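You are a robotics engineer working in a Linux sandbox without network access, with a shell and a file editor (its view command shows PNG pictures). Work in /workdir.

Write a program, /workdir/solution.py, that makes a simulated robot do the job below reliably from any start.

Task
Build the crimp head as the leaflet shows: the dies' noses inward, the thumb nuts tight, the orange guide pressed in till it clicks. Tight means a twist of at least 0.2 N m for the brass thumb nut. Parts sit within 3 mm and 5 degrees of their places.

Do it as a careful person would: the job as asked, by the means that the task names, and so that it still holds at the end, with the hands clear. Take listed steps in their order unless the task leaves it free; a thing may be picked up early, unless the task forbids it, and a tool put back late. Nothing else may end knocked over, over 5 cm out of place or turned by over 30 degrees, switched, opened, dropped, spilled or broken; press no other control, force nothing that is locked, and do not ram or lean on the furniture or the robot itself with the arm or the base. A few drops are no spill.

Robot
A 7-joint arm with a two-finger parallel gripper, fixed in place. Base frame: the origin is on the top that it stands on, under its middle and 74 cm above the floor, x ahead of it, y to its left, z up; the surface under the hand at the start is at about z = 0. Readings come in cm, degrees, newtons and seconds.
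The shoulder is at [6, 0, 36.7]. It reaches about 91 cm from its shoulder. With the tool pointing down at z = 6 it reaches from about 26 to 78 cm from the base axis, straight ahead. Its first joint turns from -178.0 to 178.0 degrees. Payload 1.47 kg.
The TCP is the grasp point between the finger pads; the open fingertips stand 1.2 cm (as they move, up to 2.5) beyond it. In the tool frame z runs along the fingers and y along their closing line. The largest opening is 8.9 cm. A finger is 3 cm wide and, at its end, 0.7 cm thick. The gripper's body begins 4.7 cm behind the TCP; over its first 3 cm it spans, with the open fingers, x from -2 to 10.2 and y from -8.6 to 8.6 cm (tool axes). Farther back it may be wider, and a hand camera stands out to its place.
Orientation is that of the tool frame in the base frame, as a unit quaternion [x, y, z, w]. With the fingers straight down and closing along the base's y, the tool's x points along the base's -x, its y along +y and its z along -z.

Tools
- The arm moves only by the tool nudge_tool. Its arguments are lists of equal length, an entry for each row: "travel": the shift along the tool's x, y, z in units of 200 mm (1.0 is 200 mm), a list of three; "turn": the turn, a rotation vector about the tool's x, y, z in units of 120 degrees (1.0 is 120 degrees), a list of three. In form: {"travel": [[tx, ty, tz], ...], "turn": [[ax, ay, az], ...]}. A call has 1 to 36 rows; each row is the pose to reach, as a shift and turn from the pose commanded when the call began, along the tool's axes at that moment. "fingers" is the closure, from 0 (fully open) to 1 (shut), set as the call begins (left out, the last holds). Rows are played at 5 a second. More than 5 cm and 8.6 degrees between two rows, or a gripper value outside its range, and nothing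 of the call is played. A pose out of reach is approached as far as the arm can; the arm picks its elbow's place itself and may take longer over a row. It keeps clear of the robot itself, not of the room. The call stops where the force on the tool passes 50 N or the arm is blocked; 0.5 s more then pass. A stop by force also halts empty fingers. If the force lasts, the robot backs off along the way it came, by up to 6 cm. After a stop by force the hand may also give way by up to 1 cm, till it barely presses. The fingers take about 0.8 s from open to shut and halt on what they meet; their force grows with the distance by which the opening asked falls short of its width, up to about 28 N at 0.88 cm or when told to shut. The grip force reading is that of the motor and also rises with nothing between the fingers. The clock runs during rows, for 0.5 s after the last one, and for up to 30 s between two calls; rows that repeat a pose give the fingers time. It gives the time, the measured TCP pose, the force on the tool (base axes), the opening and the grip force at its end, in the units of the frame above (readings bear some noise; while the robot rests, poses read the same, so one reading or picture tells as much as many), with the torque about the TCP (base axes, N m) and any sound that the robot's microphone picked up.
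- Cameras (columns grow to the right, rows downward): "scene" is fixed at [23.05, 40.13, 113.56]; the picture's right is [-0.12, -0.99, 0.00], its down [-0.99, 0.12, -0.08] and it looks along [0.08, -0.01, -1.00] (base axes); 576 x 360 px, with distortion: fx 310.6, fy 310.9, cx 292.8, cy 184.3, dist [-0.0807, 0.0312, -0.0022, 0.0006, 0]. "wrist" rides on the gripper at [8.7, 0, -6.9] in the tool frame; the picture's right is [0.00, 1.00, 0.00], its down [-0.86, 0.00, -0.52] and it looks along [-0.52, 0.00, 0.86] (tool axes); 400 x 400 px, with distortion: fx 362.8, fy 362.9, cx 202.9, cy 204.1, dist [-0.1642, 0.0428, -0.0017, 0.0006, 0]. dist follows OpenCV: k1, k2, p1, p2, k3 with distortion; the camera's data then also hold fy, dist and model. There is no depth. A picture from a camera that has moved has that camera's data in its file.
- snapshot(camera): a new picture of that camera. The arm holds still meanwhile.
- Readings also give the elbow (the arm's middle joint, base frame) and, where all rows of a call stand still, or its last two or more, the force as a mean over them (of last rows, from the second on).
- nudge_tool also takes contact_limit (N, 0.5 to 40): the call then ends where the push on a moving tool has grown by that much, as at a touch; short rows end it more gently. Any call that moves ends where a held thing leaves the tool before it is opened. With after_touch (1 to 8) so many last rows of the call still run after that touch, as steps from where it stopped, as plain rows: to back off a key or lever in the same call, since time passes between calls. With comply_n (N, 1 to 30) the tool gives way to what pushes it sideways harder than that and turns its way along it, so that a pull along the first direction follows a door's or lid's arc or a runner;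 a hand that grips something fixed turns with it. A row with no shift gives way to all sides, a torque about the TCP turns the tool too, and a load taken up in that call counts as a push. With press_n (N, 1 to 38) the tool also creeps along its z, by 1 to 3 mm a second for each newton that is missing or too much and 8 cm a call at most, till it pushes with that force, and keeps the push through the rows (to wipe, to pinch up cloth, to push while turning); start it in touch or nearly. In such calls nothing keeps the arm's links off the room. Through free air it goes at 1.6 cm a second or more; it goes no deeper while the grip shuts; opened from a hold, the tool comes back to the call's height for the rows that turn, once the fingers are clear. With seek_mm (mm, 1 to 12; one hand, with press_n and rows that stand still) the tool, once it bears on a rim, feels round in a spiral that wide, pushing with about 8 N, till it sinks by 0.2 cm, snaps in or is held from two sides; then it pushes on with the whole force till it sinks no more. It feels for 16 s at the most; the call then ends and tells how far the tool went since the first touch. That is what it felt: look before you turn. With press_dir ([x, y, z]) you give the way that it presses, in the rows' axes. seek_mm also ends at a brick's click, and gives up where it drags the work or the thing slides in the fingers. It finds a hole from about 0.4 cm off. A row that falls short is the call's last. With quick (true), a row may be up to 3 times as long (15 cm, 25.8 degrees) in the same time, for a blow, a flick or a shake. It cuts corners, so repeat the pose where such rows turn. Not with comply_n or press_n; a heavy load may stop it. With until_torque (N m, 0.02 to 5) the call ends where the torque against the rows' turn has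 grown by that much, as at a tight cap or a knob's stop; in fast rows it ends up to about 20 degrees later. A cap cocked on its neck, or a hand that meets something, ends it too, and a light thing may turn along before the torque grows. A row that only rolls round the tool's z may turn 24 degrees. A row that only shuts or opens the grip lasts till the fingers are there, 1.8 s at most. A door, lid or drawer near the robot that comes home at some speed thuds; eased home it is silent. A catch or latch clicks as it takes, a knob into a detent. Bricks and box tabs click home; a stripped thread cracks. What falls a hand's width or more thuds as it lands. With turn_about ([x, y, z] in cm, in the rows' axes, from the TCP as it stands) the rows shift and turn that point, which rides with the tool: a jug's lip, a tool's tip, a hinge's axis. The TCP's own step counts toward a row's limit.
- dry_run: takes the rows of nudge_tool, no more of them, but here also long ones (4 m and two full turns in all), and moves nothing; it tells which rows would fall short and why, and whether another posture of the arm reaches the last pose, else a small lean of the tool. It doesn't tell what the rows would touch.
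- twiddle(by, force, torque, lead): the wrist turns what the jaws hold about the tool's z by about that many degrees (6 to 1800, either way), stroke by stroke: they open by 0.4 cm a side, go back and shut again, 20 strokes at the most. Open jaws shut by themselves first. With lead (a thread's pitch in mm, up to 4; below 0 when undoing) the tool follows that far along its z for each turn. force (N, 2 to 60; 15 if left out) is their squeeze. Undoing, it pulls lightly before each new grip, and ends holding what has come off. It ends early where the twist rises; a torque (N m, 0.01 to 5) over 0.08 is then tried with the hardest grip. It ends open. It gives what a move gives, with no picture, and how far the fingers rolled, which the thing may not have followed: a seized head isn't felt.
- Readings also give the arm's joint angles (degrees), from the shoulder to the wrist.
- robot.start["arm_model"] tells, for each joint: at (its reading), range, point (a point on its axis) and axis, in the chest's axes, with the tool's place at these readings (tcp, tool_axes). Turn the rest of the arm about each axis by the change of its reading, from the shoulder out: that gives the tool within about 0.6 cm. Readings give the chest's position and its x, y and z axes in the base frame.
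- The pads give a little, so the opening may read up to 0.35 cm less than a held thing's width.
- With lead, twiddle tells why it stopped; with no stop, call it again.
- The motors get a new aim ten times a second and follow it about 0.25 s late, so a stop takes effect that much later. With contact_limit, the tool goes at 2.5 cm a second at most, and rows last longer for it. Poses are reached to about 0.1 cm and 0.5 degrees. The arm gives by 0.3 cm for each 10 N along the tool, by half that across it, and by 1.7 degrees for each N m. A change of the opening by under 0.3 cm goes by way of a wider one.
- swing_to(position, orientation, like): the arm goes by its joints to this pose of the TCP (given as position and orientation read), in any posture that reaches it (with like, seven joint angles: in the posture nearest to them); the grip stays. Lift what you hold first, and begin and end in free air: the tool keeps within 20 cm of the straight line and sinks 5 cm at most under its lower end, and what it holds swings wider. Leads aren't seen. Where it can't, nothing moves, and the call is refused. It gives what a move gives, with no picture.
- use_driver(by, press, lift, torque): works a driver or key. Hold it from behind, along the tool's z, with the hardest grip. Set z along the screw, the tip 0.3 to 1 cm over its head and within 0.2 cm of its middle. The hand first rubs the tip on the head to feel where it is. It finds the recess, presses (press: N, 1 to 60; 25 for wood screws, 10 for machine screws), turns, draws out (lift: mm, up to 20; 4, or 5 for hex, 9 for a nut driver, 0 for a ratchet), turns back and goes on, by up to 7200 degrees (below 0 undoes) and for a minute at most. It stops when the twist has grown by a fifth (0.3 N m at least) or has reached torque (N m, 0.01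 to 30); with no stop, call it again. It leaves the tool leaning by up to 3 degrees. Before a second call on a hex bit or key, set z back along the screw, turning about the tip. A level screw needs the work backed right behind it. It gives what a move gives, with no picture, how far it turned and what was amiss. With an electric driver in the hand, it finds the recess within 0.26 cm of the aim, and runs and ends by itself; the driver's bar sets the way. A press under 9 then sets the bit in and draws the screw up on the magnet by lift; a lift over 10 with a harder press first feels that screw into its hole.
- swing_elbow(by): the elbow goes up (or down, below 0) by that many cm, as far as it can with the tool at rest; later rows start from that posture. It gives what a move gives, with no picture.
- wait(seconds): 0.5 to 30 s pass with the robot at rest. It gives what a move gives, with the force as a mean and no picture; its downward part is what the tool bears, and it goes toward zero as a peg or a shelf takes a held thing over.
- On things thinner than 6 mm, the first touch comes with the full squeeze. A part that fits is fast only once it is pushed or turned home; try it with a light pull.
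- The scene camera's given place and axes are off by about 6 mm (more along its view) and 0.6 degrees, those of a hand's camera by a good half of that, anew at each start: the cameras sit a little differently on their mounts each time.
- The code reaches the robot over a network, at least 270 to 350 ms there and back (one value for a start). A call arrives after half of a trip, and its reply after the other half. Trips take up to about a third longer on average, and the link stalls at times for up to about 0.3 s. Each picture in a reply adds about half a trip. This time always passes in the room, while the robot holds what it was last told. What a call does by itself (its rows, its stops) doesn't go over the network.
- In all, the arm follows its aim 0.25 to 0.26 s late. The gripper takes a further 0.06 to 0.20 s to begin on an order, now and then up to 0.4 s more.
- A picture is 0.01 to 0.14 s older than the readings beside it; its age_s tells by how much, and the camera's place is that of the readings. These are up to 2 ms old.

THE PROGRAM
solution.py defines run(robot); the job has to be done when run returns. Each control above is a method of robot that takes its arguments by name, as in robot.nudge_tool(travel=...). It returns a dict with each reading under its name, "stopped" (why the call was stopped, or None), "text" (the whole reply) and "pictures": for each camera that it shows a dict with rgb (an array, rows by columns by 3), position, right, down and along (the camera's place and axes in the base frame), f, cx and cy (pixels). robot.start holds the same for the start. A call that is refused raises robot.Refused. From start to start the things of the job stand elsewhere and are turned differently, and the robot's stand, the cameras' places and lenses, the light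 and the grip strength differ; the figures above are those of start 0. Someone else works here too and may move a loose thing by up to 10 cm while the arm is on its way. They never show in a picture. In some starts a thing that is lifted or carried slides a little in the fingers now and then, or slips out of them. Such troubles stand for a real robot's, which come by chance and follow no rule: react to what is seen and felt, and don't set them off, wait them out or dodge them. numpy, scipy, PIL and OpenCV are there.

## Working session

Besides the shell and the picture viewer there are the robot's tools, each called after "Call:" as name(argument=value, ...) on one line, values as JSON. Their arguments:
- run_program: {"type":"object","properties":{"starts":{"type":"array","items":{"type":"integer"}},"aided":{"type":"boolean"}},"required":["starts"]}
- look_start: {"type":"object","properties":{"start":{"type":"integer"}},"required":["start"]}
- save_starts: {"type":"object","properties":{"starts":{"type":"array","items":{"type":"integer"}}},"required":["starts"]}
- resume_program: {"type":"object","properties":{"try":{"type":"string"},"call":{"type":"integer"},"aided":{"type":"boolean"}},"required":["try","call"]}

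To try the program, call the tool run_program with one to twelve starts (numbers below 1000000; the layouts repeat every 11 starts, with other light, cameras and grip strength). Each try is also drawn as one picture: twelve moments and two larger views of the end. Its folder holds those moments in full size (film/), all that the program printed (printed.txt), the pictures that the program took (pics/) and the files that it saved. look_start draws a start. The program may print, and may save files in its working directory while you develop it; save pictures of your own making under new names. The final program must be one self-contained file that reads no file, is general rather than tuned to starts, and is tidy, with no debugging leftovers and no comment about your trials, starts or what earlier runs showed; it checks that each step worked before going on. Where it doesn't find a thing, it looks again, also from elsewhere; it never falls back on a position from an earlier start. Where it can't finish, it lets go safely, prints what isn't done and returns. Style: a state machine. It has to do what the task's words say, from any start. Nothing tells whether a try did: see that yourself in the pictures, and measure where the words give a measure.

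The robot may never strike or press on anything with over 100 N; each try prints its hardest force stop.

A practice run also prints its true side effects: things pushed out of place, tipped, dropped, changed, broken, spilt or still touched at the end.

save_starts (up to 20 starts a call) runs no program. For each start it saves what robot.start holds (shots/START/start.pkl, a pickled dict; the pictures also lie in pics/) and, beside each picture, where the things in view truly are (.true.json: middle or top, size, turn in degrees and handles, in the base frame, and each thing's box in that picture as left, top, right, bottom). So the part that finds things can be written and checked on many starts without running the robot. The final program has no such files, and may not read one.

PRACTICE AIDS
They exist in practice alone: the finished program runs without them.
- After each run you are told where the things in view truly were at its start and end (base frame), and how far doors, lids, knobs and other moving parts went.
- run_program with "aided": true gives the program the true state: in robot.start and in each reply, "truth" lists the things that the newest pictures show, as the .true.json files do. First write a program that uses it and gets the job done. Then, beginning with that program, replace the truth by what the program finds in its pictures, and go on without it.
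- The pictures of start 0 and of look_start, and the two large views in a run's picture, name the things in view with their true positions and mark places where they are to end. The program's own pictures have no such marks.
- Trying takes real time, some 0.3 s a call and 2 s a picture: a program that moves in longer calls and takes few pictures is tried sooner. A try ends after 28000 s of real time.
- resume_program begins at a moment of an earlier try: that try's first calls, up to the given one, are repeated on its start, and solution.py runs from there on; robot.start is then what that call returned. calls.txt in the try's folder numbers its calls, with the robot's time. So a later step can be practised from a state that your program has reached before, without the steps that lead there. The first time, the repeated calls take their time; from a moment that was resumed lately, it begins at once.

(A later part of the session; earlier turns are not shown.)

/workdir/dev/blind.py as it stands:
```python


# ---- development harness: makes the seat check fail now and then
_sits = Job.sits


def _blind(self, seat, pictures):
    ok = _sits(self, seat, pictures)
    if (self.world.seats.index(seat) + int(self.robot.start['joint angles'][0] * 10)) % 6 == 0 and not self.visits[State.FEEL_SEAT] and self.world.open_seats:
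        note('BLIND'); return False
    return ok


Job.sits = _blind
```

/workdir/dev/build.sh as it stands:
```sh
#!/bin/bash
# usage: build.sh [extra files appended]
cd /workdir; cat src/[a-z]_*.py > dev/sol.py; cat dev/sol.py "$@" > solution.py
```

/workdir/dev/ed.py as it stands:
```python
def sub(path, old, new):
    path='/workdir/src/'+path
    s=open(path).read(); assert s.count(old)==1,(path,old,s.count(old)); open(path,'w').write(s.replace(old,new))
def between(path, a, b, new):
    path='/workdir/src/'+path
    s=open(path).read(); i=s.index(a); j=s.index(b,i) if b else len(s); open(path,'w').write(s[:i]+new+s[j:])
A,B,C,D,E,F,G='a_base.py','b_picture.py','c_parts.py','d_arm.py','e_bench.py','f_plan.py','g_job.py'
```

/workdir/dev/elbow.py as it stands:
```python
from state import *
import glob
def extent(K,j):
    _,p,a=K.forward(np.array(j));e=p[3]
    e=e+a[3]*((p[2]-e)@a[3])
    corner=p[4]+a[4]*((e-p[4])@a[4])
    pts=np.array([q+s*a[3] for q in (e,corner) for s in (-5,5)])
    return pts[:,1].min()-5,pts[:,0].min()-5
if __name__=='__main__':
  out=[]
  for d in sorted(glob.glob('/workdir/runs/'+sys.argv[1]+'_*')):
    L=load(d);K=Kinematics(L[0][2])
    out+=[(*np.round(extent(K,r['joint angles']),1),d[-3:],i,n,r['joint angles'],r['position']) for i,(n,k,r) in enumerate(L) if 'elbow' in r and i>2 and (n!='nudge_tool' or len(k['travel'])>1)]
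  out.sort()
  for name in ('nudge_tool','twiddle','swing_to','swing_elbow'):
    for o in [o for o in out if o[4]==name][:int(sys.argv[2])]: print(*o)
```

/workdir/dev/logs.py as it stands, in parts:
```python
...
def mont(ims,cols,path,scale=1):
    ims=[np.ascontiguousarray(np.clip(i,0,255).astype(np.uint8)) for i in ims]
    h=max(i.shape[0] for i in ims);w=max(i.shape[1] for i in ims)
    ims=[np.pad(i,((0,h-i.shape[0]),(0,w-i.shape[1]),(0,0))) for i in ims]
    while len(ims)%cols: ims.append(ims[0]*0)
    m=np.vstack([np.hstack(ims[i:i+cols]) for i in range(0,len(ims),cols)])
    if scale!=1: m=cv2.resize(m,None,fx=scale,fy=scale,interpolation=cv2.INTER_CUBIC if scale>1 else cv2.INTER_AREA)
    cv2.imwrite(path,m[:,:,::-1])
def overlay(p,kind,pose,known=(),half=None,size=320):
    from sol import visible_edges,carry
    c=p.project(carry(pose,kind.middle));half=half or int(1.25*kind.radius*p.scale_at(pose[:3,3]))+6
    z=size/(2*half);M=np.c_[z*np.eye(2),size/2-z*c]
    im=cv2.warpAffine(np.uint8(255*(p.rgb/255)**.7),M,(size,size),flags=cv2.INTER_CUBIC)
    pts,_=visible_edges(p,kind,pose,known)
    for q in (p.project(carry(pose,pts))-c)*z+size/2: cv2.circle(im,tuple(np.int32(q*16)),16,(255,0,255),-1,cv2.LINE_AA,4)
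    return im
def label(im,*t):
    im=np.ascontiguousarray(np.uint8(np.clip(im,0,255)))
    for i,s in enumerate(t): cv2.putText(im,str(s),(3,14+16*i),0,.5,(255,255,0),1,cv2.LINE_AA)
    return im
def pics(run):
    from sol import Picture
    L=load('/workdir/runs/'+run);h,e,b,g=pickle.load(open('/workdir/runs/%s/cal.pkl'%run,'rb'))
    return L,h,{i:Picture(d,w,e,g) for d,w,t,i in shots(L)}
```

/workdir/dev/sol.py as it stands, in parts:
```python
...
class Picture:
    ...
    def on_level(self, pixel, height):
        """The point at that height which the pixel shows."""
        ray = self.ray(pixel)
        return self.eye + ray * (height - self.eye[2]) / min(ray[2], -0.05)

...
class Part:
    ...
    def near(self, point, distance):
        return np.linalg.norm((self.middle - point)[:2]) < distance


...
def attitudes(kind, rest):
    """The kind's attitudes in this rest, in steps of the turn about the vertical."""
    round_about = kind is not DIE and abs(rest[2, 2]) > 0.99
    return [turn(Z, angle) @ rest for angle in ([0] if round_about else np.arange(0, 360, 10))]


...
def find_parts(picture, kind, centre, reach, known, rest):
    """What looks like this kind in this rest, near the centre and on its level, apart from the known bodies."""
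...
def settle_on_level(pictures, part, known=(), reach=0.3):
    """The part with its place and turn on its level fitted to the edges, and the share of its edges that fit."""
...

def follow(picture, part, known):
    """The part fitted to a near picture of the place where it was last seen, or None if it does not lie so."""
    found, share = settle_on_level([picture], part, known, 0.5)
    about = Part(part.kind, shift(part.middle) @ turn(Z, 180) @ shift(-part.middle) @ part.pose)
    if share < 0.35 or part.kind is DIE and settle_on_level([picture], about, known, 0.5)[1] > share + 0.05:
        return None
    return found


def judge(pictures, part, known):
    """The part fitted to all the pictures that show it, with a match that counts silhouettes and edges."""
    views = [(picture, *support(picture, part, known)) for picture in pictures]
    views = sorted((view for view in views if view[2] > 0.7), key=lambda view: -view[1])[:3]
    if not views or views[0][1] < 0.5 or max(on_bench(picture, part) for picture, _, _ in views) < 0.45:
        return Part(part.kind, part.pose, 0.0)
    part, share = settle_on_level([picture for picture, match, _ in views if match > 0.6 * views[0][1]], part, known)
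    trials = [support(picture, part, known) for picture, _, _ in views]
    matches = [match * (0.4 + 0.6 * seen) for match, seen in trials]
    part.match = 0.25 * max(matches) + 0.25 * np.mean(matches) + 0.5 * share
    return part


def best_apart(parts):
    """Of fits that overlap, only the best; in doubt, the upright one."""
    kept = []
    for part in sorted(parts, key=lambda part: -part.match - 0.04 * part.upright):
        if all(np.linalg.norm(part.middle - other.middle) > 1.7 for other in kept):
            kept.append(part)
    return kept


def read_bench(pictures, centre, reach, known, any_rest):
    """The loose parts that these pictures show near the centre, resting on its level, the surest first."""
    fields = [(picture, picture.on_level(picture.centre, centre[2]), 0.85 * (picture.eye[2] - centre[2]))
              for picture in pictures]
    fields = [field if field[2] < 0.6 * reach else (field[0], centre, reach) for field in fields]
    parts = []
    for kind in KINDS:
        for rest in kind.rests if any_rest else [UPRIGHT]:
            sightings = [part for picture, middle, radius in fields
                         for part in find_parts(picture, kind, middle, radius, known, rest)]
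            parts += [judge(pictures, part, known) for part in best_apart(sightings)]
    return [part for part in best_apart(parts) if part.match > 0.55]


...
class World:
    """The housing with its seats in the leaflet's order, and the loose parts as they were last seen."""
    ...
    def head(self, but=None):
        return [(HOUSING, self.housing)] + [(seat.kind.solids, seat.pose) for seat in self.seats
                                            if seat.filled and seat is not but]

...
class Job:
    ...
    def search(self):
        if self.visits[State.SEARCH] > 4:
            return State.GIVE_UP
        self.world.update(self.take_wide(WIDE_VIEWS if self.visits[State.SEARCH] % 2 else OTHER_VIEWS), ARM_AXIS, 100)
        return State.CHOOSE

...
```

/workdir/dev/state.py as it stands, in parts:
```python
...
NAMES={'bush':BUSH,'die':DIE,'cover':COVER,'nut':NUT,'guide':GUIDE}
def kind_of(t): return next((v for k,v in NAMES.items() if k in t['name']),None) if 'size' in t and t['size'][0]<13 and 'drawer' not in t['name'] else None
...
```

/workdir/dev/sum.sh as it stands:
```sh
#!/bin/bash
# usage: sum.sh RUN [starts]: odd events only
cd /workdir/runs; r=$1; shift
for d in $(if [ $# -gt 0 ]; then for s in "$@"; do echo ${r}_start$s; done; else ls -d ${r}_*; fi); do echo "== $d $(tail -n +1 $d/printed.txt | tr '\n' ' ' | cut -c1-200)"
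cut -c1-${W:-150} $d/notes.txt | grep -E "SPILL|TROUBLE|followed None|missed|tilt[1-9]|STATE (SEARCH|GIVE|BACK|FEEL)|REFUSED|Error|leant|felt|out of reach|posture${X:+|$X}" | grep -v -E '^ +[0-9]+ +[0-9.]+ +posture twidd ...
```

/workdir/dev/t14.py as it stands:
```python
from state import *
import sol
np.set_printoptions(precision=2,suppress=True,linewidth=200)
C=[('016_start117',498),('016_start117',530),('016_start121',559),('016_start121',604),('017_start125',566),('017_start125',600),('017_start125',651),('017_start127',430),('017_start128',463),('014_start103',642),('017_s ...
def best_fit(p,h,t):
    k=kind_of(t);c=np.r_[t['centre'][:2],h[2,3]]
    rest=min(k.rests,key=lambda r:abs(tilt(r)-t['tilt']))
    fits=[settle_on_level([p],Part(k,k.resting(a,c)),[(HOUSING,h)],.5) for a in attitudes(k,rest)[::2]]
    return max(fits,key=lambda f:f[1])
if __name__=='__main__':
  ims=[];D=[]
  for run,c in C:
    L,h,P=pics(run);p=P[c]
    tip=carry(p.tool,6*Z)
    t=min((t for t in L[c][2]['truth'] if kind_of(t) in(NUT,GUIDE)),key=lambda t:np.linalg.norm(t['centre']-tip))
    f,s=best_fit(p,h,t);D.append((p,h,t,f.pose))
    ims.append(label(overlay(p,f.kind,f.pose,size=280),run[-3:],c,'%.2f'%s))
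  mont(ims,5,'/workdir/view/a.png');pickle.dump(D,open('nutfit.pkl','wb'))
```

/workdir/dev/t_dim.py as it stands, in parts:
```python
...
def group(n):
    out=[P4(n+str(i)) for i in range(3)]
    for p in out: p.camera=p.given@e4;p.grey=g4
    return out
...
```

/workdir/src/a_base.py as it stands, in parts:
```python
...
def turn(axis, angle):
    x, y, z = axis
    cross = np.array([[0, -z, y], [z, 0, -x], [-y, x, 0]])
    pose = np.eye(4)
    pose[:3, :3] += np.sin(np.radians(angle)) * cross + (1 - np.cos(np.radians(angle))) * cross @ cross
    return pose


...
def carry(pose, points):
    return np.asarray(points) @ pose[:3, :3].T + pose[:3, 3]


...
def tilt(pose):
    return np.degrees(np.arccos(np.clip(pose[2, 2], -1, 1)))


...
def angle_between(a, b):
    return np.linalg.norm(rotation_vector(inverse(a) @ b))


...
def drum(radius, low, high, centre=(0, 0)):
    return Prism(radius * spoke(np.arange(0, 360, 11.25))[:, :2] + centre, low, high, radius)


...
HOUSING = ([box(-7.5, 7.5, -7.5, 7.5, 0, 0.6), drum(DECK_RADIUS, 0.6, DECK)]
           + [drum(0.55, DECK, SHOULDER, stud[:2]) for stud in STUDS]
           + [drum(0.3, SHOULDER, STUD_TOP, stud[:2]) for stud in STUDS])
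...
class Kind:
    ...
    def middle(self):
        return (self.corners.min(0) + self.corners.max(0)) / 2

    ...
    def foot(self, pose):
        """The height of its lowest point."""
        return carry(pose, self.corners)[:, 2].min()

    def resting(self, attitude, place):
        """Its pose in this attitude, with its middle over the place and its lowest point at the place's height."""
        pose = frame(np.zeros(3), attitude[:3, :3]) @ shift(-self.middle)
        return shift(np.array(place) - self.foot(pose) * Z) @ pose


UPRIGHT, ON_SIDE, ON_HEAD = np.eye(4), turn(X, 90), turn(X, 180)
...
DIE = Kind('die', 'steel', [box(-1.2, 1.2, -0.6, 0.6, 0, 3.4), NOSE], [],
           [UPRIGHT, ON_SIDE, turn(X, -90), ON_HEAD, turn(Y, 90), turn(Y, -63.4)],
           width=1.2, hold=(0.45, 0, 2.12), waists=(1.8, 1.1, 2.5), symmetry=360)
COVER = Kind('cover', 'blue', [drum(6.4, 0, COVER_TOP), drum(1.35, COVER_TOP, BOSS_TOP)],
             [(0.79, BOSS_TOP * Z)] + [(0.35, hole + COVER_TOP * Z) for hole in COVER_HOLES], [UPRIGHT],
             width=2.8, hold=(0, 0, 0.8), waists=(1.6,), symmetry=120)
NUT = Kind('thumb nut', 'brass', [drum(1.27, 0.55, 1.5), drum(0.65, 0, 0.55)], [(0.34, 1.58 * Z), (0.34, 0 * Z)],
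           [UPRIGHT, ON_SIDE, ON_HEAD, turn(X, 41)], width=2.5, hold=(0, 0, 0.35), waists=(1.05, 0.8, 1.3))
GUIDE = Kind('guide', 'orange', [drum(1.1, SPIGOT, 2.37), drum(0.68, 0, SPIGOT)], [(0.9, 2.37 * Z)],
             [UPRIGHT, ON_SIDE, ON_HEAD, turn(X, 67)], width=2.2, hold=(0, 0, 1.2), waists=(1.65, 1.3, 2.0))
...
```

```bash
cd /workdir/dev; python - <<'E'
from ed import *
sub(A,"[drum(1.27, 0.55, 1.5), drum(0.65, 0, 0.55)], [(0.34, 1.58 * Z), (0.34, 0 * Z)],\n           [UPRIGHT,","[drum(1.27, 0.71, 1.52), drum(0.71, 0, 0.71)],\n           [(0.33, 1.6 * Z), (0.6, 1.6 * Z), (0.33, 0 * Z)], [UPRIGHT,")
sub(A,"ON_HEAD, turn(X, 41)], width=2.5,","ON_HEAD, turn(X, 45)],\n           width=2.5,")
sub(A,"[(0.9, 2.37 * Z)],","[(0.9, 2.37 * Z), (0.38, 0 * Z)],")
between(C,"def follow(","def judge(",'''def follow(picture, part, known):
    """The part fitted to a near picture of the place where it was last seen, or None if it is not there.

    It is taken to lie as before unless another way of lying fits clearly better.
    """
    kind, place = part.kind, np.r_[part.middle[:2], part.kind.foot(part.pose)]
    found, share = settle_on_level([picture], part, known, 0.5)
    rivals = [rival for rest in kind.rests for rival in find_parts(picture, kind, place, 1.5, known, rest)]
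    rivals.append(Part(kind, kind.resting(turn(Z, 180) @ part.pose, place), part.match))
    for rival, fit in (settle_on_level([picture], rival, known) for rival in rivals if kind is not COVER):
        if fit > max(share + 0.05, 0.55):
            found, share = rival, fit
    return found if share > 0.35 else None


''')
between(C,"def best_apart(","def read_bench(",'''def best_apart(parts, angle=181):
    """Of fits that overlap and differ by less than the angle, only the best; in doubt, the upright one."""
    kept = []
    for part in sorted(parts, key=lambda part: -part.match - 0.04 * part.upright):
        if all(np.linalg.norm(part.middle - other.middle) > 1.7 or angle_between(part.pose, other.pose) > angle
               for other in kept):
            kept.append(part)
    return kept


''')
sub(C,"for part in best_apart(sightings)]","for part in best_apart(sightings, 25)]")
E
./build.sh dev/trace.py
cat > t17.py <<'E'
from state import *
import glob,sys,time,re
np.set_printoptions(precision=2,suppress=True,linewidth=200)
from t14 import best_fit
ims=[];n=0;T0=time.process_time()
for d in sorted(glob.glob('/workdir/runs/'+sys.argv[1])):
    run=d.split('/')[-1]
    try: L,h,P=pics(run)
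    except FileNotFoundError: continue
    o=[]
    for l in open(d+'/notes.txt'):
        m_=re.search(r'pick <(\w+).* at \[(.*?)\] tilt(\d+)',l)
        if m_: k={'thumb':NUT,**NAMES}[m_.group(1)];tl=int(m_.group(3))
        if 'followed [' not in l or k is COVER: continue
        c=int(l.split()[0]);m=np.array(l.split('[')[1].split(']')[0].split(),float);p=P[c]
        T=[t for t in L[c][2]['truth'] if kind_of(t) is k and np.linalg.norm(np.array(t['centre'][:2])-m[:2])<1.5]
        if not T: continue
        t=T[0];c0=np.r_[m[:2],h[2,3]]
        others=[(kind_of(u).solids,kind_of(u).resting(turn(Z,u['yaw']),np.r_[u['centre'][:2],h[2,3]])) for u in L[c][2]['truth'] if kind_of(u) and u is not t and u['centre'][2]<2 and u.get('tilt',0)<5]
        known=[(HOUSING,h)]+others
        rests=[r for r in k.rests if abs(tilt(r)-tl)<8] or [k.rests[0]]
        tr=max((settle_on_level([p],Part(k,k.resting(a,c0),.8),known,.5) for r in rests for a in (attitudes(k,r)[::2] if tl>5 or k is not DIE else [turn(Z,t['yaw']+q) for q in (0,90,180,270)])),key=lambda f:f[1])
        t0=time.process_time();f=follow(p,tr[0],known);n+=1;dt=time.process_time()-t0
        ch=f is None or angle_between(f.pose,tr[0].pose)>20
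        if ch or abs(tilt(f.pose)-t['tilt'])>15:
            print(run[-3:],c,k.name,'tracked',tl,'%.2f'%tr[1],'true',t['tilt'],'now',f and round(tilt(f.pose)),'%.1fs'%dt,flush=True)
            if f: ims.append(label(overlay(p,k,f.pose,size=200),run[-3:],c,t['tilt']))
print(n,time.process_time()-T0)
if ims: mont(ims[:21],7,'/workdir/view/%s.png'%sys.argv[2])
E
export OMP_NUM_THREADS=1 OPENBLAS_NUM_THREADS=1; (timeout 550 python t17.py '016_*' a > /tmp/a.txt 2>&1 &  timeout 550 python t17.py '017_*' b > /tmp/b.txt 2>&1; wait); cat /tmp/a.txt /tmp/b.txt
```

```text
117 173 die tracked 0 0.61 true 0 now 63 0.7s
117 233 die tracked 180 0.65 true 180 now 63 0.8s
121 579 thumb nut tracked 0 0.67 true 0 now 0 0.6s
121 604 thumb nut tracked 0 0.40 true 45 now 45 0.5s
123 53 die tracked 0 0.59 true 0 now 63 0.6s
123 165 die tracked 0 0.69 true 0 now 63 0.7s
124 149 die tracked 0 0.60 true 0 now 63 0.9s
124 168 die tracked 0 0.58 true 0 now 180 0.8s
179 145.29779059
125 389 die tracked 0 0.38 true 0 now 0 0.8s
125 584 thumb nut tracked 0 0.29 true 90 now 90 0.4s
125 600 thumb nut tracked 0 0.31 true 90 now 90 0.4s
126 81 die tracked 0 0.52 true 0 now 63 0.7s
127 403 thumb nut tracked 0 0.68 true 0 now 0 0.6s
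128 463 thumb nut tracked 0 0.41 true 90 now 90 0.5s
128 500 thumb nut tracked 0 0.33 true 90 now 90 0.5s
128 540 thumb nut tracked 0 0.36 true 90 now 90 0.5s
134 119.656407203
```

View /workdir/view/a.png

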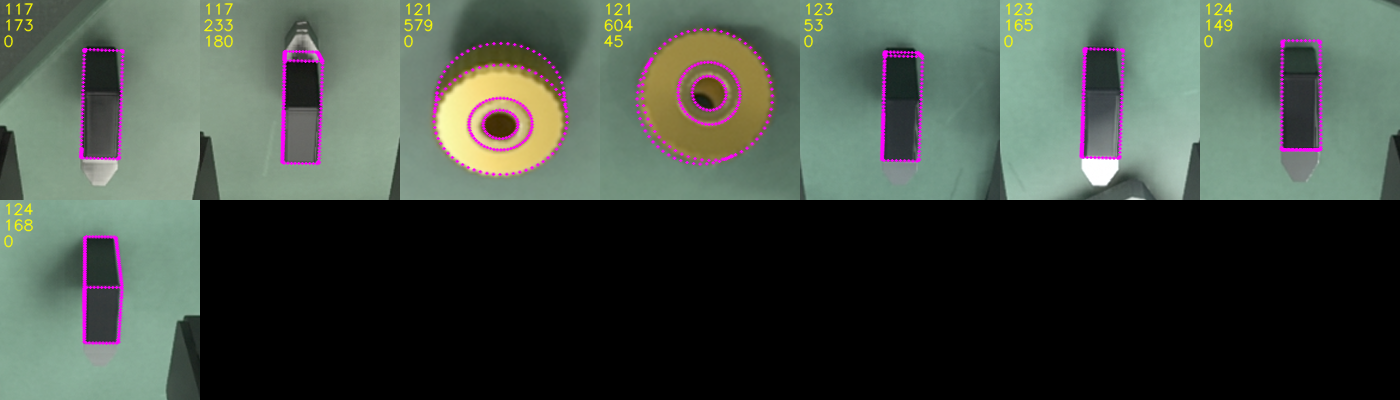

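```bash
cd /workdir/dev; python - <<'E'
from ed import *
between(C,"def follow(","def judge(",'''def follow(picture, part, known):
    """The part fitted to a near picture of the place where it was last seen, or None if it does not lie so.

    A round part may turn out to lie in another rest; a die must not fit better with its nose the other way.
    """
    kind, place = part.kind, np.r_[part.middle[:2], part.kind.foot(part.pose)]
    found, share = settle_on_level([picture], part, known, 0.5)
    if kind is DIE:
        about = Part(kind, kind.resting(turn(Z, 180) @ part.pose, place))
        if settle_on_level([picture], about, known, 0.5)[1] > share + 0.05:
            return None
    elif kind is not COVER:
        for rival in (rival for rest in kind.rests for rival in find_parts(picture, kind, place, 1.5, known, rest)):
            rival, fit = settle_on_level([picture], rival, known)
            if fit > max(share + 0.1, 0.5):
                found, share = rival, fit
    return found if share > 0.35 else None


''')
E
./build.sh dev/trace.py
cat > t18.py <<'E'
# replays the close looks (LOOK_AGAIN) of aided runs and compares with the truth
from state import *
import glob,sys,time,re
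np.set_printoptions(precision=1,suppress=True,linewidth=200)
n=bad=0;tt=[]
for d in sorted(glob.glob('/workdir/runs/'+sys.argv[1])):
    run=d.split('/')[-1]
    try: L,h,P=pics(run)
    except FileNotFoundError: continue
    N=open(d+'/notes.txt').read().split('\n');filled=0
    for i,l in enumerate(N):
        if 'STATE LOOK_AGAIN' not in l: continue
        a=int(l.split()[0]);e=next((x for x in N[i+1:] if 'STATE' in x),None)
        if e is None or 'CHOOSE' not in e: continue
        b=int(e.split()[0]);ks=[k for k in P if a<k<=b]
        if not ks: continue
        ps=[P[k] for k in ks];c=ps[0].on_level(ps[0].centre,h[2,3])
        T={}
        for k in ks:
            for t in L[k][2]['truth']:
                if kind_of(t): T[tuple(np.round(t['centre']))]=t
        W=World(h)
        for s in W.seats: s.filled=any(kind_of(t) is s.kind and np.linalg.norm(carry(s.pose,s.kind.middle)-t['centre'])<1 for x in L[:b] for t in x[2].get('truth',[]))
        t0=time.process_time();F=read_bench(ps,c,16,W.head(),True);tt.append(time.process_time()-t0)
        for t in T.values():
            if t['centre'][2]>2.2 or np.linalg.norm((t['centre']-c)[:2])>13: continue
            f=[f for f in F if f.near(np.array(t['centre']),1.2)];n+=1
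            if not f or f[0].kind is not kind_of(t) or min(abs(tilt(f[0].pose)-t.get('tilt',0)),999)>15:
                bad+=1;print(run[-3:],b,t['name'],t['centre'],t.get('tilt'),'->',f and (f[0].kind.name,round(tilt(f[0].pose)),round(f[0].match,2)),flush=True)
        for f in F:
            if not any(f.near(np.array(t['centre']),1.5) for t in T.values()): print(run[-3:],b,'ghost',f.kind.name,f.middle,round(tilt(f.pose)),round(f.match,2),flush=True)
print(n,bad,np.mean(tt),np.max(tt))
E
export OMP_NUM_THREADS=1 OPENBLAS_NUM_THREADS=1; (timeout 570 python t18.py '016_*' > /tmp/a.txt 2>&1 &  timeout 570 python t18.py '017_*' > /tmp/b.txt 2>&1; wait); cat /tmp/a.txt /tmp/b.txt
```

```text
36 0 8.307750534043477 15.468152337
125 171 ghost die [40.8 -3.1  0.6] 90 0.59
125 561 brass thumb nut [61.2, 21.5, 1.3] 90 -> ('thumb nut', 0, np.float64(0.63))
125 579 brass thumb nut [61.2, 21.5, 1.3] 90 -> ('thumb nut', 0, np.float64(0.66))
127 425 ghost thumb nut [ 42.5 -14.    1. ] 45 0.62
131 82 ghost die [73.5  6.2  0.6] 90 0.56
68 2 8.110667861686277 16.642318951999997
```

```bash
cd /workdir; dev/build.sh dev/trace.py dev/spill.py dev/blind.py; python -c "import ast;ast.parse(open('solution.py').read())"; cp -r src dev/src_v3
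```

```text
(no output)
```

Call:
run_program(starts=[132,133,134,135,136,137], aided=true)

```text
start 132: the program ran to its end; ended at 1164 s after 583 calls; force stops 0; side effects: none; picture: runs/019_start132/film.png
truly, at the start (base frame, cm): brass nest bush middle [9.3, 46.9, 1.2], turned -53.0 degrees; crimp die middle [59.1, 43.0, 1.7], turned -167.0 degrees; crimp die middle [31.7, 42.3, 1.7], turned 179.0 degrees; crimp die middle [66.9, 39.5, 1.7], turned -27.0 degrees; crimp die middle [44.0, 41.6, 1.7], turned 104.0 degrees; crimp die middle [37.4, 39.6, 1.7], turned -161.0 degrees; crimp die middle [23.4, 16.9, 1.7], turned 21.0 degrees; blue head cover middle [10.1, 30.3, 1.1], turned 174.0 degrees; brass thumb nut middle [63.6, 19.7, 0.8], turned -109.0 degrees; brass thumb nut middle [22.1, 22.6, 0.8], turned -112.0 degrees; brass thumb nut middle [19.5, 42.7, 0.8], turned 85.0 degrees; orange sleeve guide middle [20.7, 34.2, 1.2], turned -44.0 degrees
truly, at the end (base frame, cm): brass nest bush middle [35.0, 25.0, 3.4], turned 143.0 degrees; crimp die middle [36.2, 22.9, 3.9], turned -60.0 degrees; crimp die middle [37.4, 25.0, 3.9], turned 0.0 degrees; crimp die middle [33.8, 27.1, 3.9], turned 120.0 degrees; crimp die middle [32.6, 25.0, 3.9], turned 180.0 degrees; crimp die middle [33.8, 22.9, 3.9], turned -120.0 degrees; crimp die middle [36.2, 27.1, 3.9], turned 60.0 degrees; blue head cover middle [10.1, 30.3, 1.1], turned 174.0 degrees; brass thumb nut middle [63.6, 19.7, 0.8], turned -109.0 degrees; brass thumb nut middle [22.1, 22.6, 0.8], turned -112.0 degrees; brass thumb nut middle [19.5, 42.7, 0.8], turned 85.0 degrees; orange sleeve guide middle [20.7, 34.2, 1.2], turned -44.0 degrees
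Not done: 1 x die, 1 x cover, 3 x thumb nut, 1 x guide
calls 583 time 1163.0

start 133: the program ran to its end; ended at 1743 s after 443 calls; force stops 0; side effects: none; picture: runs/019_start133/film.png
truly, at the start (base frame, cm): brass nest bush middle [24.3, 14.9, 1.2], turned 161.0 degrees; crimp die middle [54.4, 19.6, 1.7], turned 115.0 degrees; crimp die middle [54.4, 11.1, 1.7], turned -175.0 degrees; crimp die middle [73.6, -14.5, 1.7], turned -143.0 degrees; crimp die middle [61.8, -14.8, 1.7], turned 60.0 degrees; crimp die middle [73.7, 10.3, 1.7], turned -63.0 degrees; crimp die middle [48.9, 18.4, 1.7], turned -11.0 degrees; blue head cover middle [24.3, -0.4, 1.1], turned 166.0 degrees; brass thumb nut middle [55.2, -6.6, 0.8], turned 125.0 degrees; brass thumb nut middle [51.7, -1.4, 0.8], turned -38.0 degrees; brass thumb nut middle [41.7, 15.1, 0.8], turned 97.0 degrees; orange sleeve guide middle [46.7, 10.6, 1.2], turned 37.0 degrees; leaflet middle [34.6, -24.6, 13.3], turned -177.0 degrees
truly, at the end (base frame, cm): blue head cover middle [40.0, 0.0, 6.8], turned 179.0 degrees; brass thumb nut middle [40.0, -5.2, 7.1], turned 109.0 degrees; brass thumb nut middle [35.5, 2.6, 7.1], turned 11.0 degrees; brass thumb nut middle [44.5, 2.6, 7.1], turned 149.0 degrees; orange sleeve guide middle [40.0, 0.0, 8.1], turned 112.0 degrees; leaflet middle [34.6, -24.7, 13.3], turned -177.0 degrees
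truly, parts that move: top tool cabinet drawer slides from 0 (shut) to 375 (open) mm: 0 at the start, 0 to 0 on the way, 0 at the end; second tool cabinet drawer slides from 0 (shut) to 375 (open) mm: 0 at the start, 0 to 0 on the way, 0 at the end
The crimp head is built.
calls 443 time 1742.5

start 134: the program ran to its end; ended at 1053 s after 512 calls; force stops 0; side effects: none; picture: runs/019_start134/film.png
truly, at the start (base frame, cm): brass nest bush middle [54.5, -4.4, 1.2], turned 55.0 degrees; crimp die middle [51.1, 17.5, 1.7], turned -94.0 degrees; crimp die middle [78.2, 13.5, 1.7], turned -114.0 degrees; crimp die middle [44.8, 17.0, 1.7], turned 4.0 degrees; crimp die middle [74.1, 19.4, 1.7], turned 57.0 degrees; crimp die middle [36.5, 17.4, 1.7], turned -129.0 degrees; crimp die middle [49.6, -5.7, 1.7], turned 6.0 degrees; blue head cover middle [20.2, 5.3, 1.1], turned -157.0 degrees; brass thumb nut middle [78.7, 24.6, 0.8], turned 89.0 degrees; brass thumb nut middle [43.8, -6.9, 0.8], turned 81.0 degrees; brass thumb nut middle [33.0, 25.0, 0.8], turned -135.0 degrees; orange sleeve guide middle [35.5, 0.7, 1.2], turned 161.0 degrees; leaflet middle [40.2, -26.0, 13.3], turned -164.0 degrees
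truly, at the end (base frame, cm): brass nest bush middle [44.9, 5.0, 3.4], turned -73.0 degrees; crimp die middle [46.1, 7.1, 3.9], turned 60.0 degrees; crimp die middle [43.7, 7.1, 3.9], turned 120.0 degrees; crimp die middle [47.3, 5.0, 3.9], turned 0.0 degrees; crimp die middle [43.7, 2.9, 3.9], turned -119.0 degrees; crimp die middle [42.5, 5.0, 3.9], turned -180.0 degrees; crimp die middle [46.1, 3.0, 3.9], turned -60.0 degrees; blue head cover middle [20.2, 5.3, 1.1], turned -157.0 degrees; brass thumb nut middle [78.7, 24.6, 0.8], turned 89.0 degrees; brass thumb nut middle [43.8, -6.9, 0.8], turned 81.0 degrees; brass thumb nut middle [33.0, 25.0, 0.8], turned -135.0 degrees; orange sleeve guide middle [35.5, 0.7, 1.2], turned 161.0 degrees; leaflet middle [39.8, -27.5, 13.3], turned -162.0 degrees
Not done: 1 x die, 1 x cover, 3 x thumb nut, 1 x guide
calls 512 time 1052.4

start 135: the program ran to its end; ended at 2126 s after 725 calls; force stops 0; side effects: none; picture: runs/019_start135/film.png
truly, at the start (base frame, cm): brass nest bush middle [32.5, 49.1, 1.2], turned -79.0 degrees; crimp die middle [44.9, 59.1, 1.7], turned -13.0 degrees; crimp die middle [22.8, 41.3, 1.7], turned 2.0 degrees; crimp die middle [52.8, 57.9, 1.7], turned -121.0 degrees; crimp die middle [37.4, 39.3, 1.7], turned 69.0 degrees; crimp die middle [46.9, 64.1, 1.7], turned 65.0 degrees; crimp die middle [59.8, 34.1, 1.7], turned 94.0 degrees; blue head cover middle [23.4, 5.3, 1.1], turned -82.0 degrees; brass thumb nut middle [27.1, 44.3, 0.8], turned -21.0 degrees; brass thumb nut middle [52.3, 35.2, 0.8], turned -61.0 degrees; brass thumb nut middle [37.8, 51.2, 0.8], turned -3.0 degrees; orange sleeve guide middle [21.4, 22.0, 1.2], turned -29.0 degrees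; leaflet middle [64.9, 17.1, 13.3], turned -142.0 degrees
truly, at the end (base frame, cm): blue head cover middle [35.3, 28.2, 6.8], turned -16.0 degrees; brass thumb nut middle [38.9, 24.5, 7.1], turned -167.0 degrees; brass thumb nut middle [36.6, 33.2, 7.1], turned 128.0 degrees; brass thumb nut middle [30.2, 26.9, 7.1], turned 52.0 degrees; orange sleeve guide middle [35.3, 28.2, 8.1], turned -43.0 degrees; leaflet middle [64.9, 17.1, 13.3], turned -142.0 degrees
The crimp head is built.
calls 725 time 2125.3

start 136: the program ran to its end; ended at 2076 s after 730 calls; force stops 0; side effects: none; picture: runs/019_start136/film.png
truly, at the start (base frame, cm): crimp die middle [59.5, 28.7, 1.7], turned 108.0 degrees; crimp die middle [76.9, 30.3, 1.7], turned 10.0 degrees; crimp die middle [42.4, -3.1, 1.7], turned 134.0 degrees; crimp die middle [77.8, 11.9, 1.7], turned -149.0 degrees; crimp die middle [71.0, 1.1, 1.7], turned -5.0 degrees; crimp die middle [64.5, -4.9, 1.7], turned 108.0 degrees; blue head cover middle [20.8, 12.1, 1.1], turned 175.0 degrees; brass thumb nut middle [60.9, 5.4, 0.8], turned -103.0 degrees; brass thumb nut middle [71.6, 26.5, 0.8], turned 64.0 degrees; brass thumb nut middle [50.4, 25.1, 0.8], turned 122.0 degrees
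truly, at the end (base frame, cm): blue head cover middle [44.9, 10.0, 6.8], turned -180.0 degrees; brass thumb nut middle [49.4, 12.6, 7.1], turned -12.0 degrees; brass thumb nut middle [44.9, 4.8, 7.1], turned -142.0 degrees; brass thumb nut middle [40.4, 12.6, 7.1], turned -169.0 degrees; orange sleeve guide middle [44.9, 10.0, 8.1], turned 169.0 degrees; leaflet middle [32.5, -19.8, 13.3], turned -172.0 degrees
The crimp head is built.
calls 730 time 2076.0

start 137: the program ran to its end; ended at 1688 s after 610 calls; force stops 0; side effects: none; picture: runs/019_start137/film.png
truly, at the start (base frame, cm): brass nest bush middle [48.9, 31.4, 1.2], turned 144.0 degrees; crimp die middle [54.7, 12.0, 1.7], turned 78.0 degrees; crimp die middle [43.8, 33.5, 1.7], turned 15.0 degrees; crimp die middle [26.9, 24.5, 1.7], turned 144.0 degrees; crimp die middle [41.9, 38.5, 1.7], turned -3.0 degrees; crimp die middle [56.8, 35.1, 1.7], turned 64.0 degrees; crimp die middle [30.0, 9.9, 1.7], turned 169.0 degrees; blue head cover middle [19.0, 9.7, 1.1], turned -179.0 degrees; brass thumb nut middle [33.1, 40.0, 0.8], turned 164.0 degrees; brass thumb nut middle [71.1, 39.3, 0.8], turned -61.0 degrees; brass thumb nut middle [73.5, 33.0, 0.8], turned -60.0 degrees; orange sleeve guide middle [30.2, 33.8, 1.2], turned -136.0 degrees; leaflet middle [49.7, -4.5, 13.3], turned -175.0 degrees
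truly, at the end (base frame, cm): blue head cover middle [40.1, 20.0, 6.8], turned 180.0 degrees; brass thumb nut middle [44.5, 22.6, 7.1], turned -12.0 degrees; brass thumb nut middle [40.0, 14.8, 7.1], turned 1.0 degrees; brass thumb nut middle [35.5, 22.6, 7.1], turned 16.0 degrees; orange sleeve guide middle [40.1, 20.0, 8.1], turned -137.0 degrees; leaflet middle [49.7, -4.5, 13.3], turned -175.0 degrees
The crimp head is built.
calls 610 time 1687.7
```

```bash
cd /workdir; N=45 W=170 dev/sum.sh 019 132 134; cd dev; python elbow.py 019 4
```

```text
== 019_start132 Not done: 1 x die, 1 x cover, 3 x thumb nut, 1 x guide calls 583 time 1163.0 
  37   70.5     swing_elbow [34.82, 25.09, 8.19] 1.97 [-0.6, 0.0, -0.6] out of reach, approached as far as the arm can: row 1
  58  103.7 STATE FEEL_SEAT
  72  126.7 felt [-0.07  0.1   0.08]
 160  269.3 SPILL die 8 23 [43.29 38.78  8.97] 16.03
 162  274.8 TROUBLE Dropped()
 209  367.4 SPILL die 2 26 [32.42 41.37  8.87] 16.61
 211  371.6 TROUBLE Dropped()
 239  433.7     swing_elbow [38.35, 25.06, 11.27] 1.19 [0.8, -0.5, -0.7] out of reach, approached as far as the arm can: row 1
 242  438.3     swing_elbow [38.43, 25.0, 8.34] 1.19 [-1.0, -0.1, 0.0] out of reach, approached as far as the arm can: row 1
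 251  451.3 pick <die m0.68 at [48.08 38.11  1.4 ] tilt63 roll48 lean5>-60 w1.2 c2.5 bench>
 285  514.1 SPILL die 3 16 [50.38 16.47  8.87] 17.47
 287  518.7 TROUBLE Dropped()
 332  604.2 STATE FEEL_SEAT
 342  623.6 felt [ 0.1  -0.02 -1.11]
 356  646.7 STATE SEARCH
 410  795.2     swing_elbow [36.7, 22.31, 11.23] 1.20 [-0.4, -0.8, -1.6] out of reach, approached as far as the arm can: row 1
 412  797.5 STATE BACK_OUT
 414  800.1     swing_elbow [36.63, 22.26, 11.16] 1.20 [0.8, 0.0, -1.6] out of reach, approached as far as the arm can: row 1
 416  802.9     swing_elbow [36.64, 22.18, 11.15] 1.20 [-0.4, 0.0, -0.1] out of reach, approached as far as the arm can: row 1
 418  805.2 STATE BACK_OUT
 420  807.8     swing_elbow [36.61, 22.2, 10.97] 1.20 [0.0, -1.0, -1.2] out of reach, approached as far as the arm can: row 1
 441  846.5 STATE BACK_OUT
 472  900.2 TROUBLE Dropped()
 486  922.7 pick <die m0.69 at [34.99 11.16  1.9 ] tilt90 roll143 lean30>-60 w1.2 c4.7 bench>
 489  933.4     posture nudge_tool [24.5, 6.3, -12.7, 164.0, 119.3, 25.2, 18.6]
 490  935.1     posture nudge_tool [24.8, 6.2, -12.5, 163.9, 120.0, 24.6, 18.1]
 492  937.5     posture nudge_tool [24.8, 6.2, -12.5, 164.0, 120.0, 24.6, 18.1]
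 493  940.5     posture nudge_tool [25.9, 20.8, -11.8, 156.9, 129.5, 31.4, 10.0]
 494  941.8     posture nudge_tool [26.2, 20.4, -11.9, 157.3, 130.5, 31.0, 9.2]
 495  943.0     posture nudge_tool [26.2, 20.4, -11.9, 157.3, 130.4, 31.0, 9.2]
 496  944.7     posture nudge_tool [26.2, 20.3, -11.8, 157.3, 130.4, 30.9, 9.4]
 519  991.6     swing_elbow [33.29, 27.91, 10.96] 1.23 [-0.2, 0.8, -0.5] out of reach, approached as far as the arm can: row 1
 522  995.6     swing_elbow [33.12, 27.99, 8.63] 1.23 [0.3, 0.3, -0.8] out of reach, approached as far as the arm can: row 1
 525  999.3     swing_elbow [33.28, 27.87, 8.46] 1.23 [0.7, -0.1, -1.4] out of reach, approached as far as the arm can: row 1
 532 1010.4 STATE SEARCH
 533 1012.1     swing_elbow [33.39, 27.79, 10.15] 6.50 [-0.3, -0.7, -0.6] out of reach, approached as far as the arm can: row 1
 549 1033.7 STATE SEARCH
 583 1163.0 STATE GIVE_UP
== 019_start134 Not done: 1 x die, 1 x cover, 3 x thumb nut, 1 x guide calls 512 time 1052.4 
   1    1.7     swing_elbow [48.29, 0.94, 36.6] 8.87 [-0.4, 0.7, -0.6] out of reach, approached as far as the arm can: row 1
   1    1.7     posture swing_elbow [-124.4, 16.3, 130.9, 121.1, -13.0, 70.2, -167.8]
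   2    3.4     posture nudge_tool [-124.3, 16.9, 130.9, 121.5, -13.5, 70.3, -167.5]
  39   66.4 SPILL bush 0 10 [54.5  -4.19  8.03] 13.44
  41   69.9 TROUBLE Dropped()
  55   92.5 pick <bush m0.79 at [56.38  3.36  1.12] tilt180 roll0 lean30>-60 w2.0 c12.8 bench>
  73  142.8     swing_elbow [63.93, -7.19, 6.56] 2.02 [-0.3, -0.5, -0.7] out of reach, approached as far as the arm can: row 1
  74  144.8     posture nudge_tool [55.8, 70.0, -55.7, 112.8, -47.6, 12.3, 135.8]
  75  146.6     swing_elbow [63.91, -7.44, 6.56] 2.02 [-1.1, 0.6, -0.5] out of reach, approached as far as the arm can: row 1
  93  177.2 pick <bush m0.77 at [64.79 -9.05  0.97] tilt90 roll49 lean30>-60 w2.0 c6.1 bench>
 100  200.6     nudge_tool [66.21, -11.48, 5.97] 3.35 [0.2, -0.5, -0.1] the forearm leant on something, up to 26 N | stopped in row 8: the arm was blocked (forearm on som
 100  200.6 missed 3.35 [-0.18 -0.03 -3.22]
 114  222.9 pick <bush m0.83 at [64.82 -9.07  0.97] tilt90 roll49 lean30>-60 w2.0 c10.1 bench>
 121  244.8     nudge_tool [66.35, -11.16, 5.44] 3.43 [-1.6, 0.2, -0.6] the forearm leant on something, up to 18 N | stopped in row 8: the arm was blocked
 121  244.8 missed 3.43 [-0.1  -0.3  -2.65]
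 135  267.2 pick <bush m0.84 at [64.81 -9.07  0.97] tilt90 roll50 lean0>0 w2.0 c12.1 bench>
 167  333.9 pick <bush m0.79 at [59.   -2.93  0.97] tilt90 roll0 lean30>-60 w2.0 c5.1 bench>
 183  374.0     swing_elbow [62.79, 18.99, 6.62] 1.95 [0.3, -0.5, -1.0] out of reach, approached as far as the arm can: row 1
 188  383.5     posture nudge_tool [62.8, 63.3, -52.3, 83.8, 59.0, 0.8, -4.5]
 245  474.7 SPILL die 0 13 [35.84 16.78  8.82] 14.71
 247  478.2 TROUBLE Dropped()
 298  572.8     swing_elbow [46.54, 8.12, 11.04] 1.19 [1.0, -0.2, -0.7] out of reach, approached as far as the arm can: row 1
 301  577.0     swing_elbow [46.55, 8.03, 8.25] 1.19 [-0.6, 0.3, -0.4] out of reach, approached as far as the arm can: row 1
 385  724.5     swing_elbow [63.63, -3.22, 8.37] 3.62 [-0.4, 0.4, -1.3] out of reach, approached as far as the arm can: row 1
 423  788.0 STATE FEEL_SEAT
 433  803.8 felt [ 0.06  0.06 -0.56]
 447  827.7 STATE SEARCH
 474  935.9 TROUBLE Blocked('something is in the way')
 487  982.8 STATE SEARCH
 512 1052.4 STATE GIVE_UP
-25.2 24.9 133 209 nudge_tool [-28.3, 65.6, 11.0, 63.3, 4.0, 66.2, 41.4] [65.21, -18.19, 4.0]
-25.1 25.1 133 210 nudge_tool [-28.0, 67.1, 10.9, 61.5, 4.0, 66.5, 41.5] [65.54, -18.16, 3.36]
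-25.0 24.7 133 212 nudge_tool [-28.4, 64.5, 10.7, 59.1, 4.2, 71.4, 41.6] [66.03, -19.19, 7.39]
-24.9 24.4 133 207 nudge_tool [-28.6, 62.0, 11.5, 63.7, 4.1, 69.3, 42.5] [65.53, -18.23, 7.59]
-12.1 9.9 133 407 twiddle [-4.1, 8.9, -4.2, 154.5, 2.1, 16.9, -43.4] [39.98, -5.21, 9.51]
-11.3 13.2 136 612 twiddle [-13.7, 15.5, 18.5, 145.0, -12.9, 20.7, -33.8] [44.86, 4.79, 9.58]
-10.1 12.9 133 367 twiddle [-3.1, 13.9, 6.1, 146.6, -3.5, 19.5, -36.5] [44.44, 2.5, 9.55]
-9.8 10.7 133 397 twiddle [14.5, 10.3, -20.5, 154.2, 14.7, 16.7, 63.6] [39.98, -5.17, 9.22]
-18.7 23.1 134 116 swing_to [-19.5, 47.9, 0.6, 55.2, 18.7, 100.3, 39.3] [63.41, -11.13, 28.0]
-18.6 23.2 134 95 swing_to [-19.2, 48.1, 0.3, 54.6, 18.5, 100.6, 38.9] [63.44, -11.11, 28.09]
-16.6 19.5 133 197 swing_to [-15.9, 34.7, -3.2, 80.5, 22.4, 55.1, 113.8] [71.8, -15.92, 28.08]
-16.5 18.5 133 214 swing_to [-17.1, 31.6, 0.5, 81.2, -0.3, 67.0, 49.4] [65.43, -17.94, 28.13]
-13.8 12.2 136 589 swing_elbow [-32.5, 15.3, 36.4, 144.5, -21.7, 24.5, -73.7] [44.93, 4.81, 11.05]
-12.5 13.4 134 298 swing_elbow [-22.8, 17.6, 31.6, 140.4, -21.0, 25.8, -33.4] [46.54, 8.12, 11.04]
-10.0 12.1 136 592 swing_elbow [-4.8, 13.1, 10.8, 145.4, -6.2, 21.7, -85.0] [44.81, 4.8, 10.47]
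-9.6 15.1 134 301 swing_elbow [-3.3, 20.3, 12.7, 140.4, -12.4, 20.0, -39.7] [46.55, 8.03, 8.25]
```

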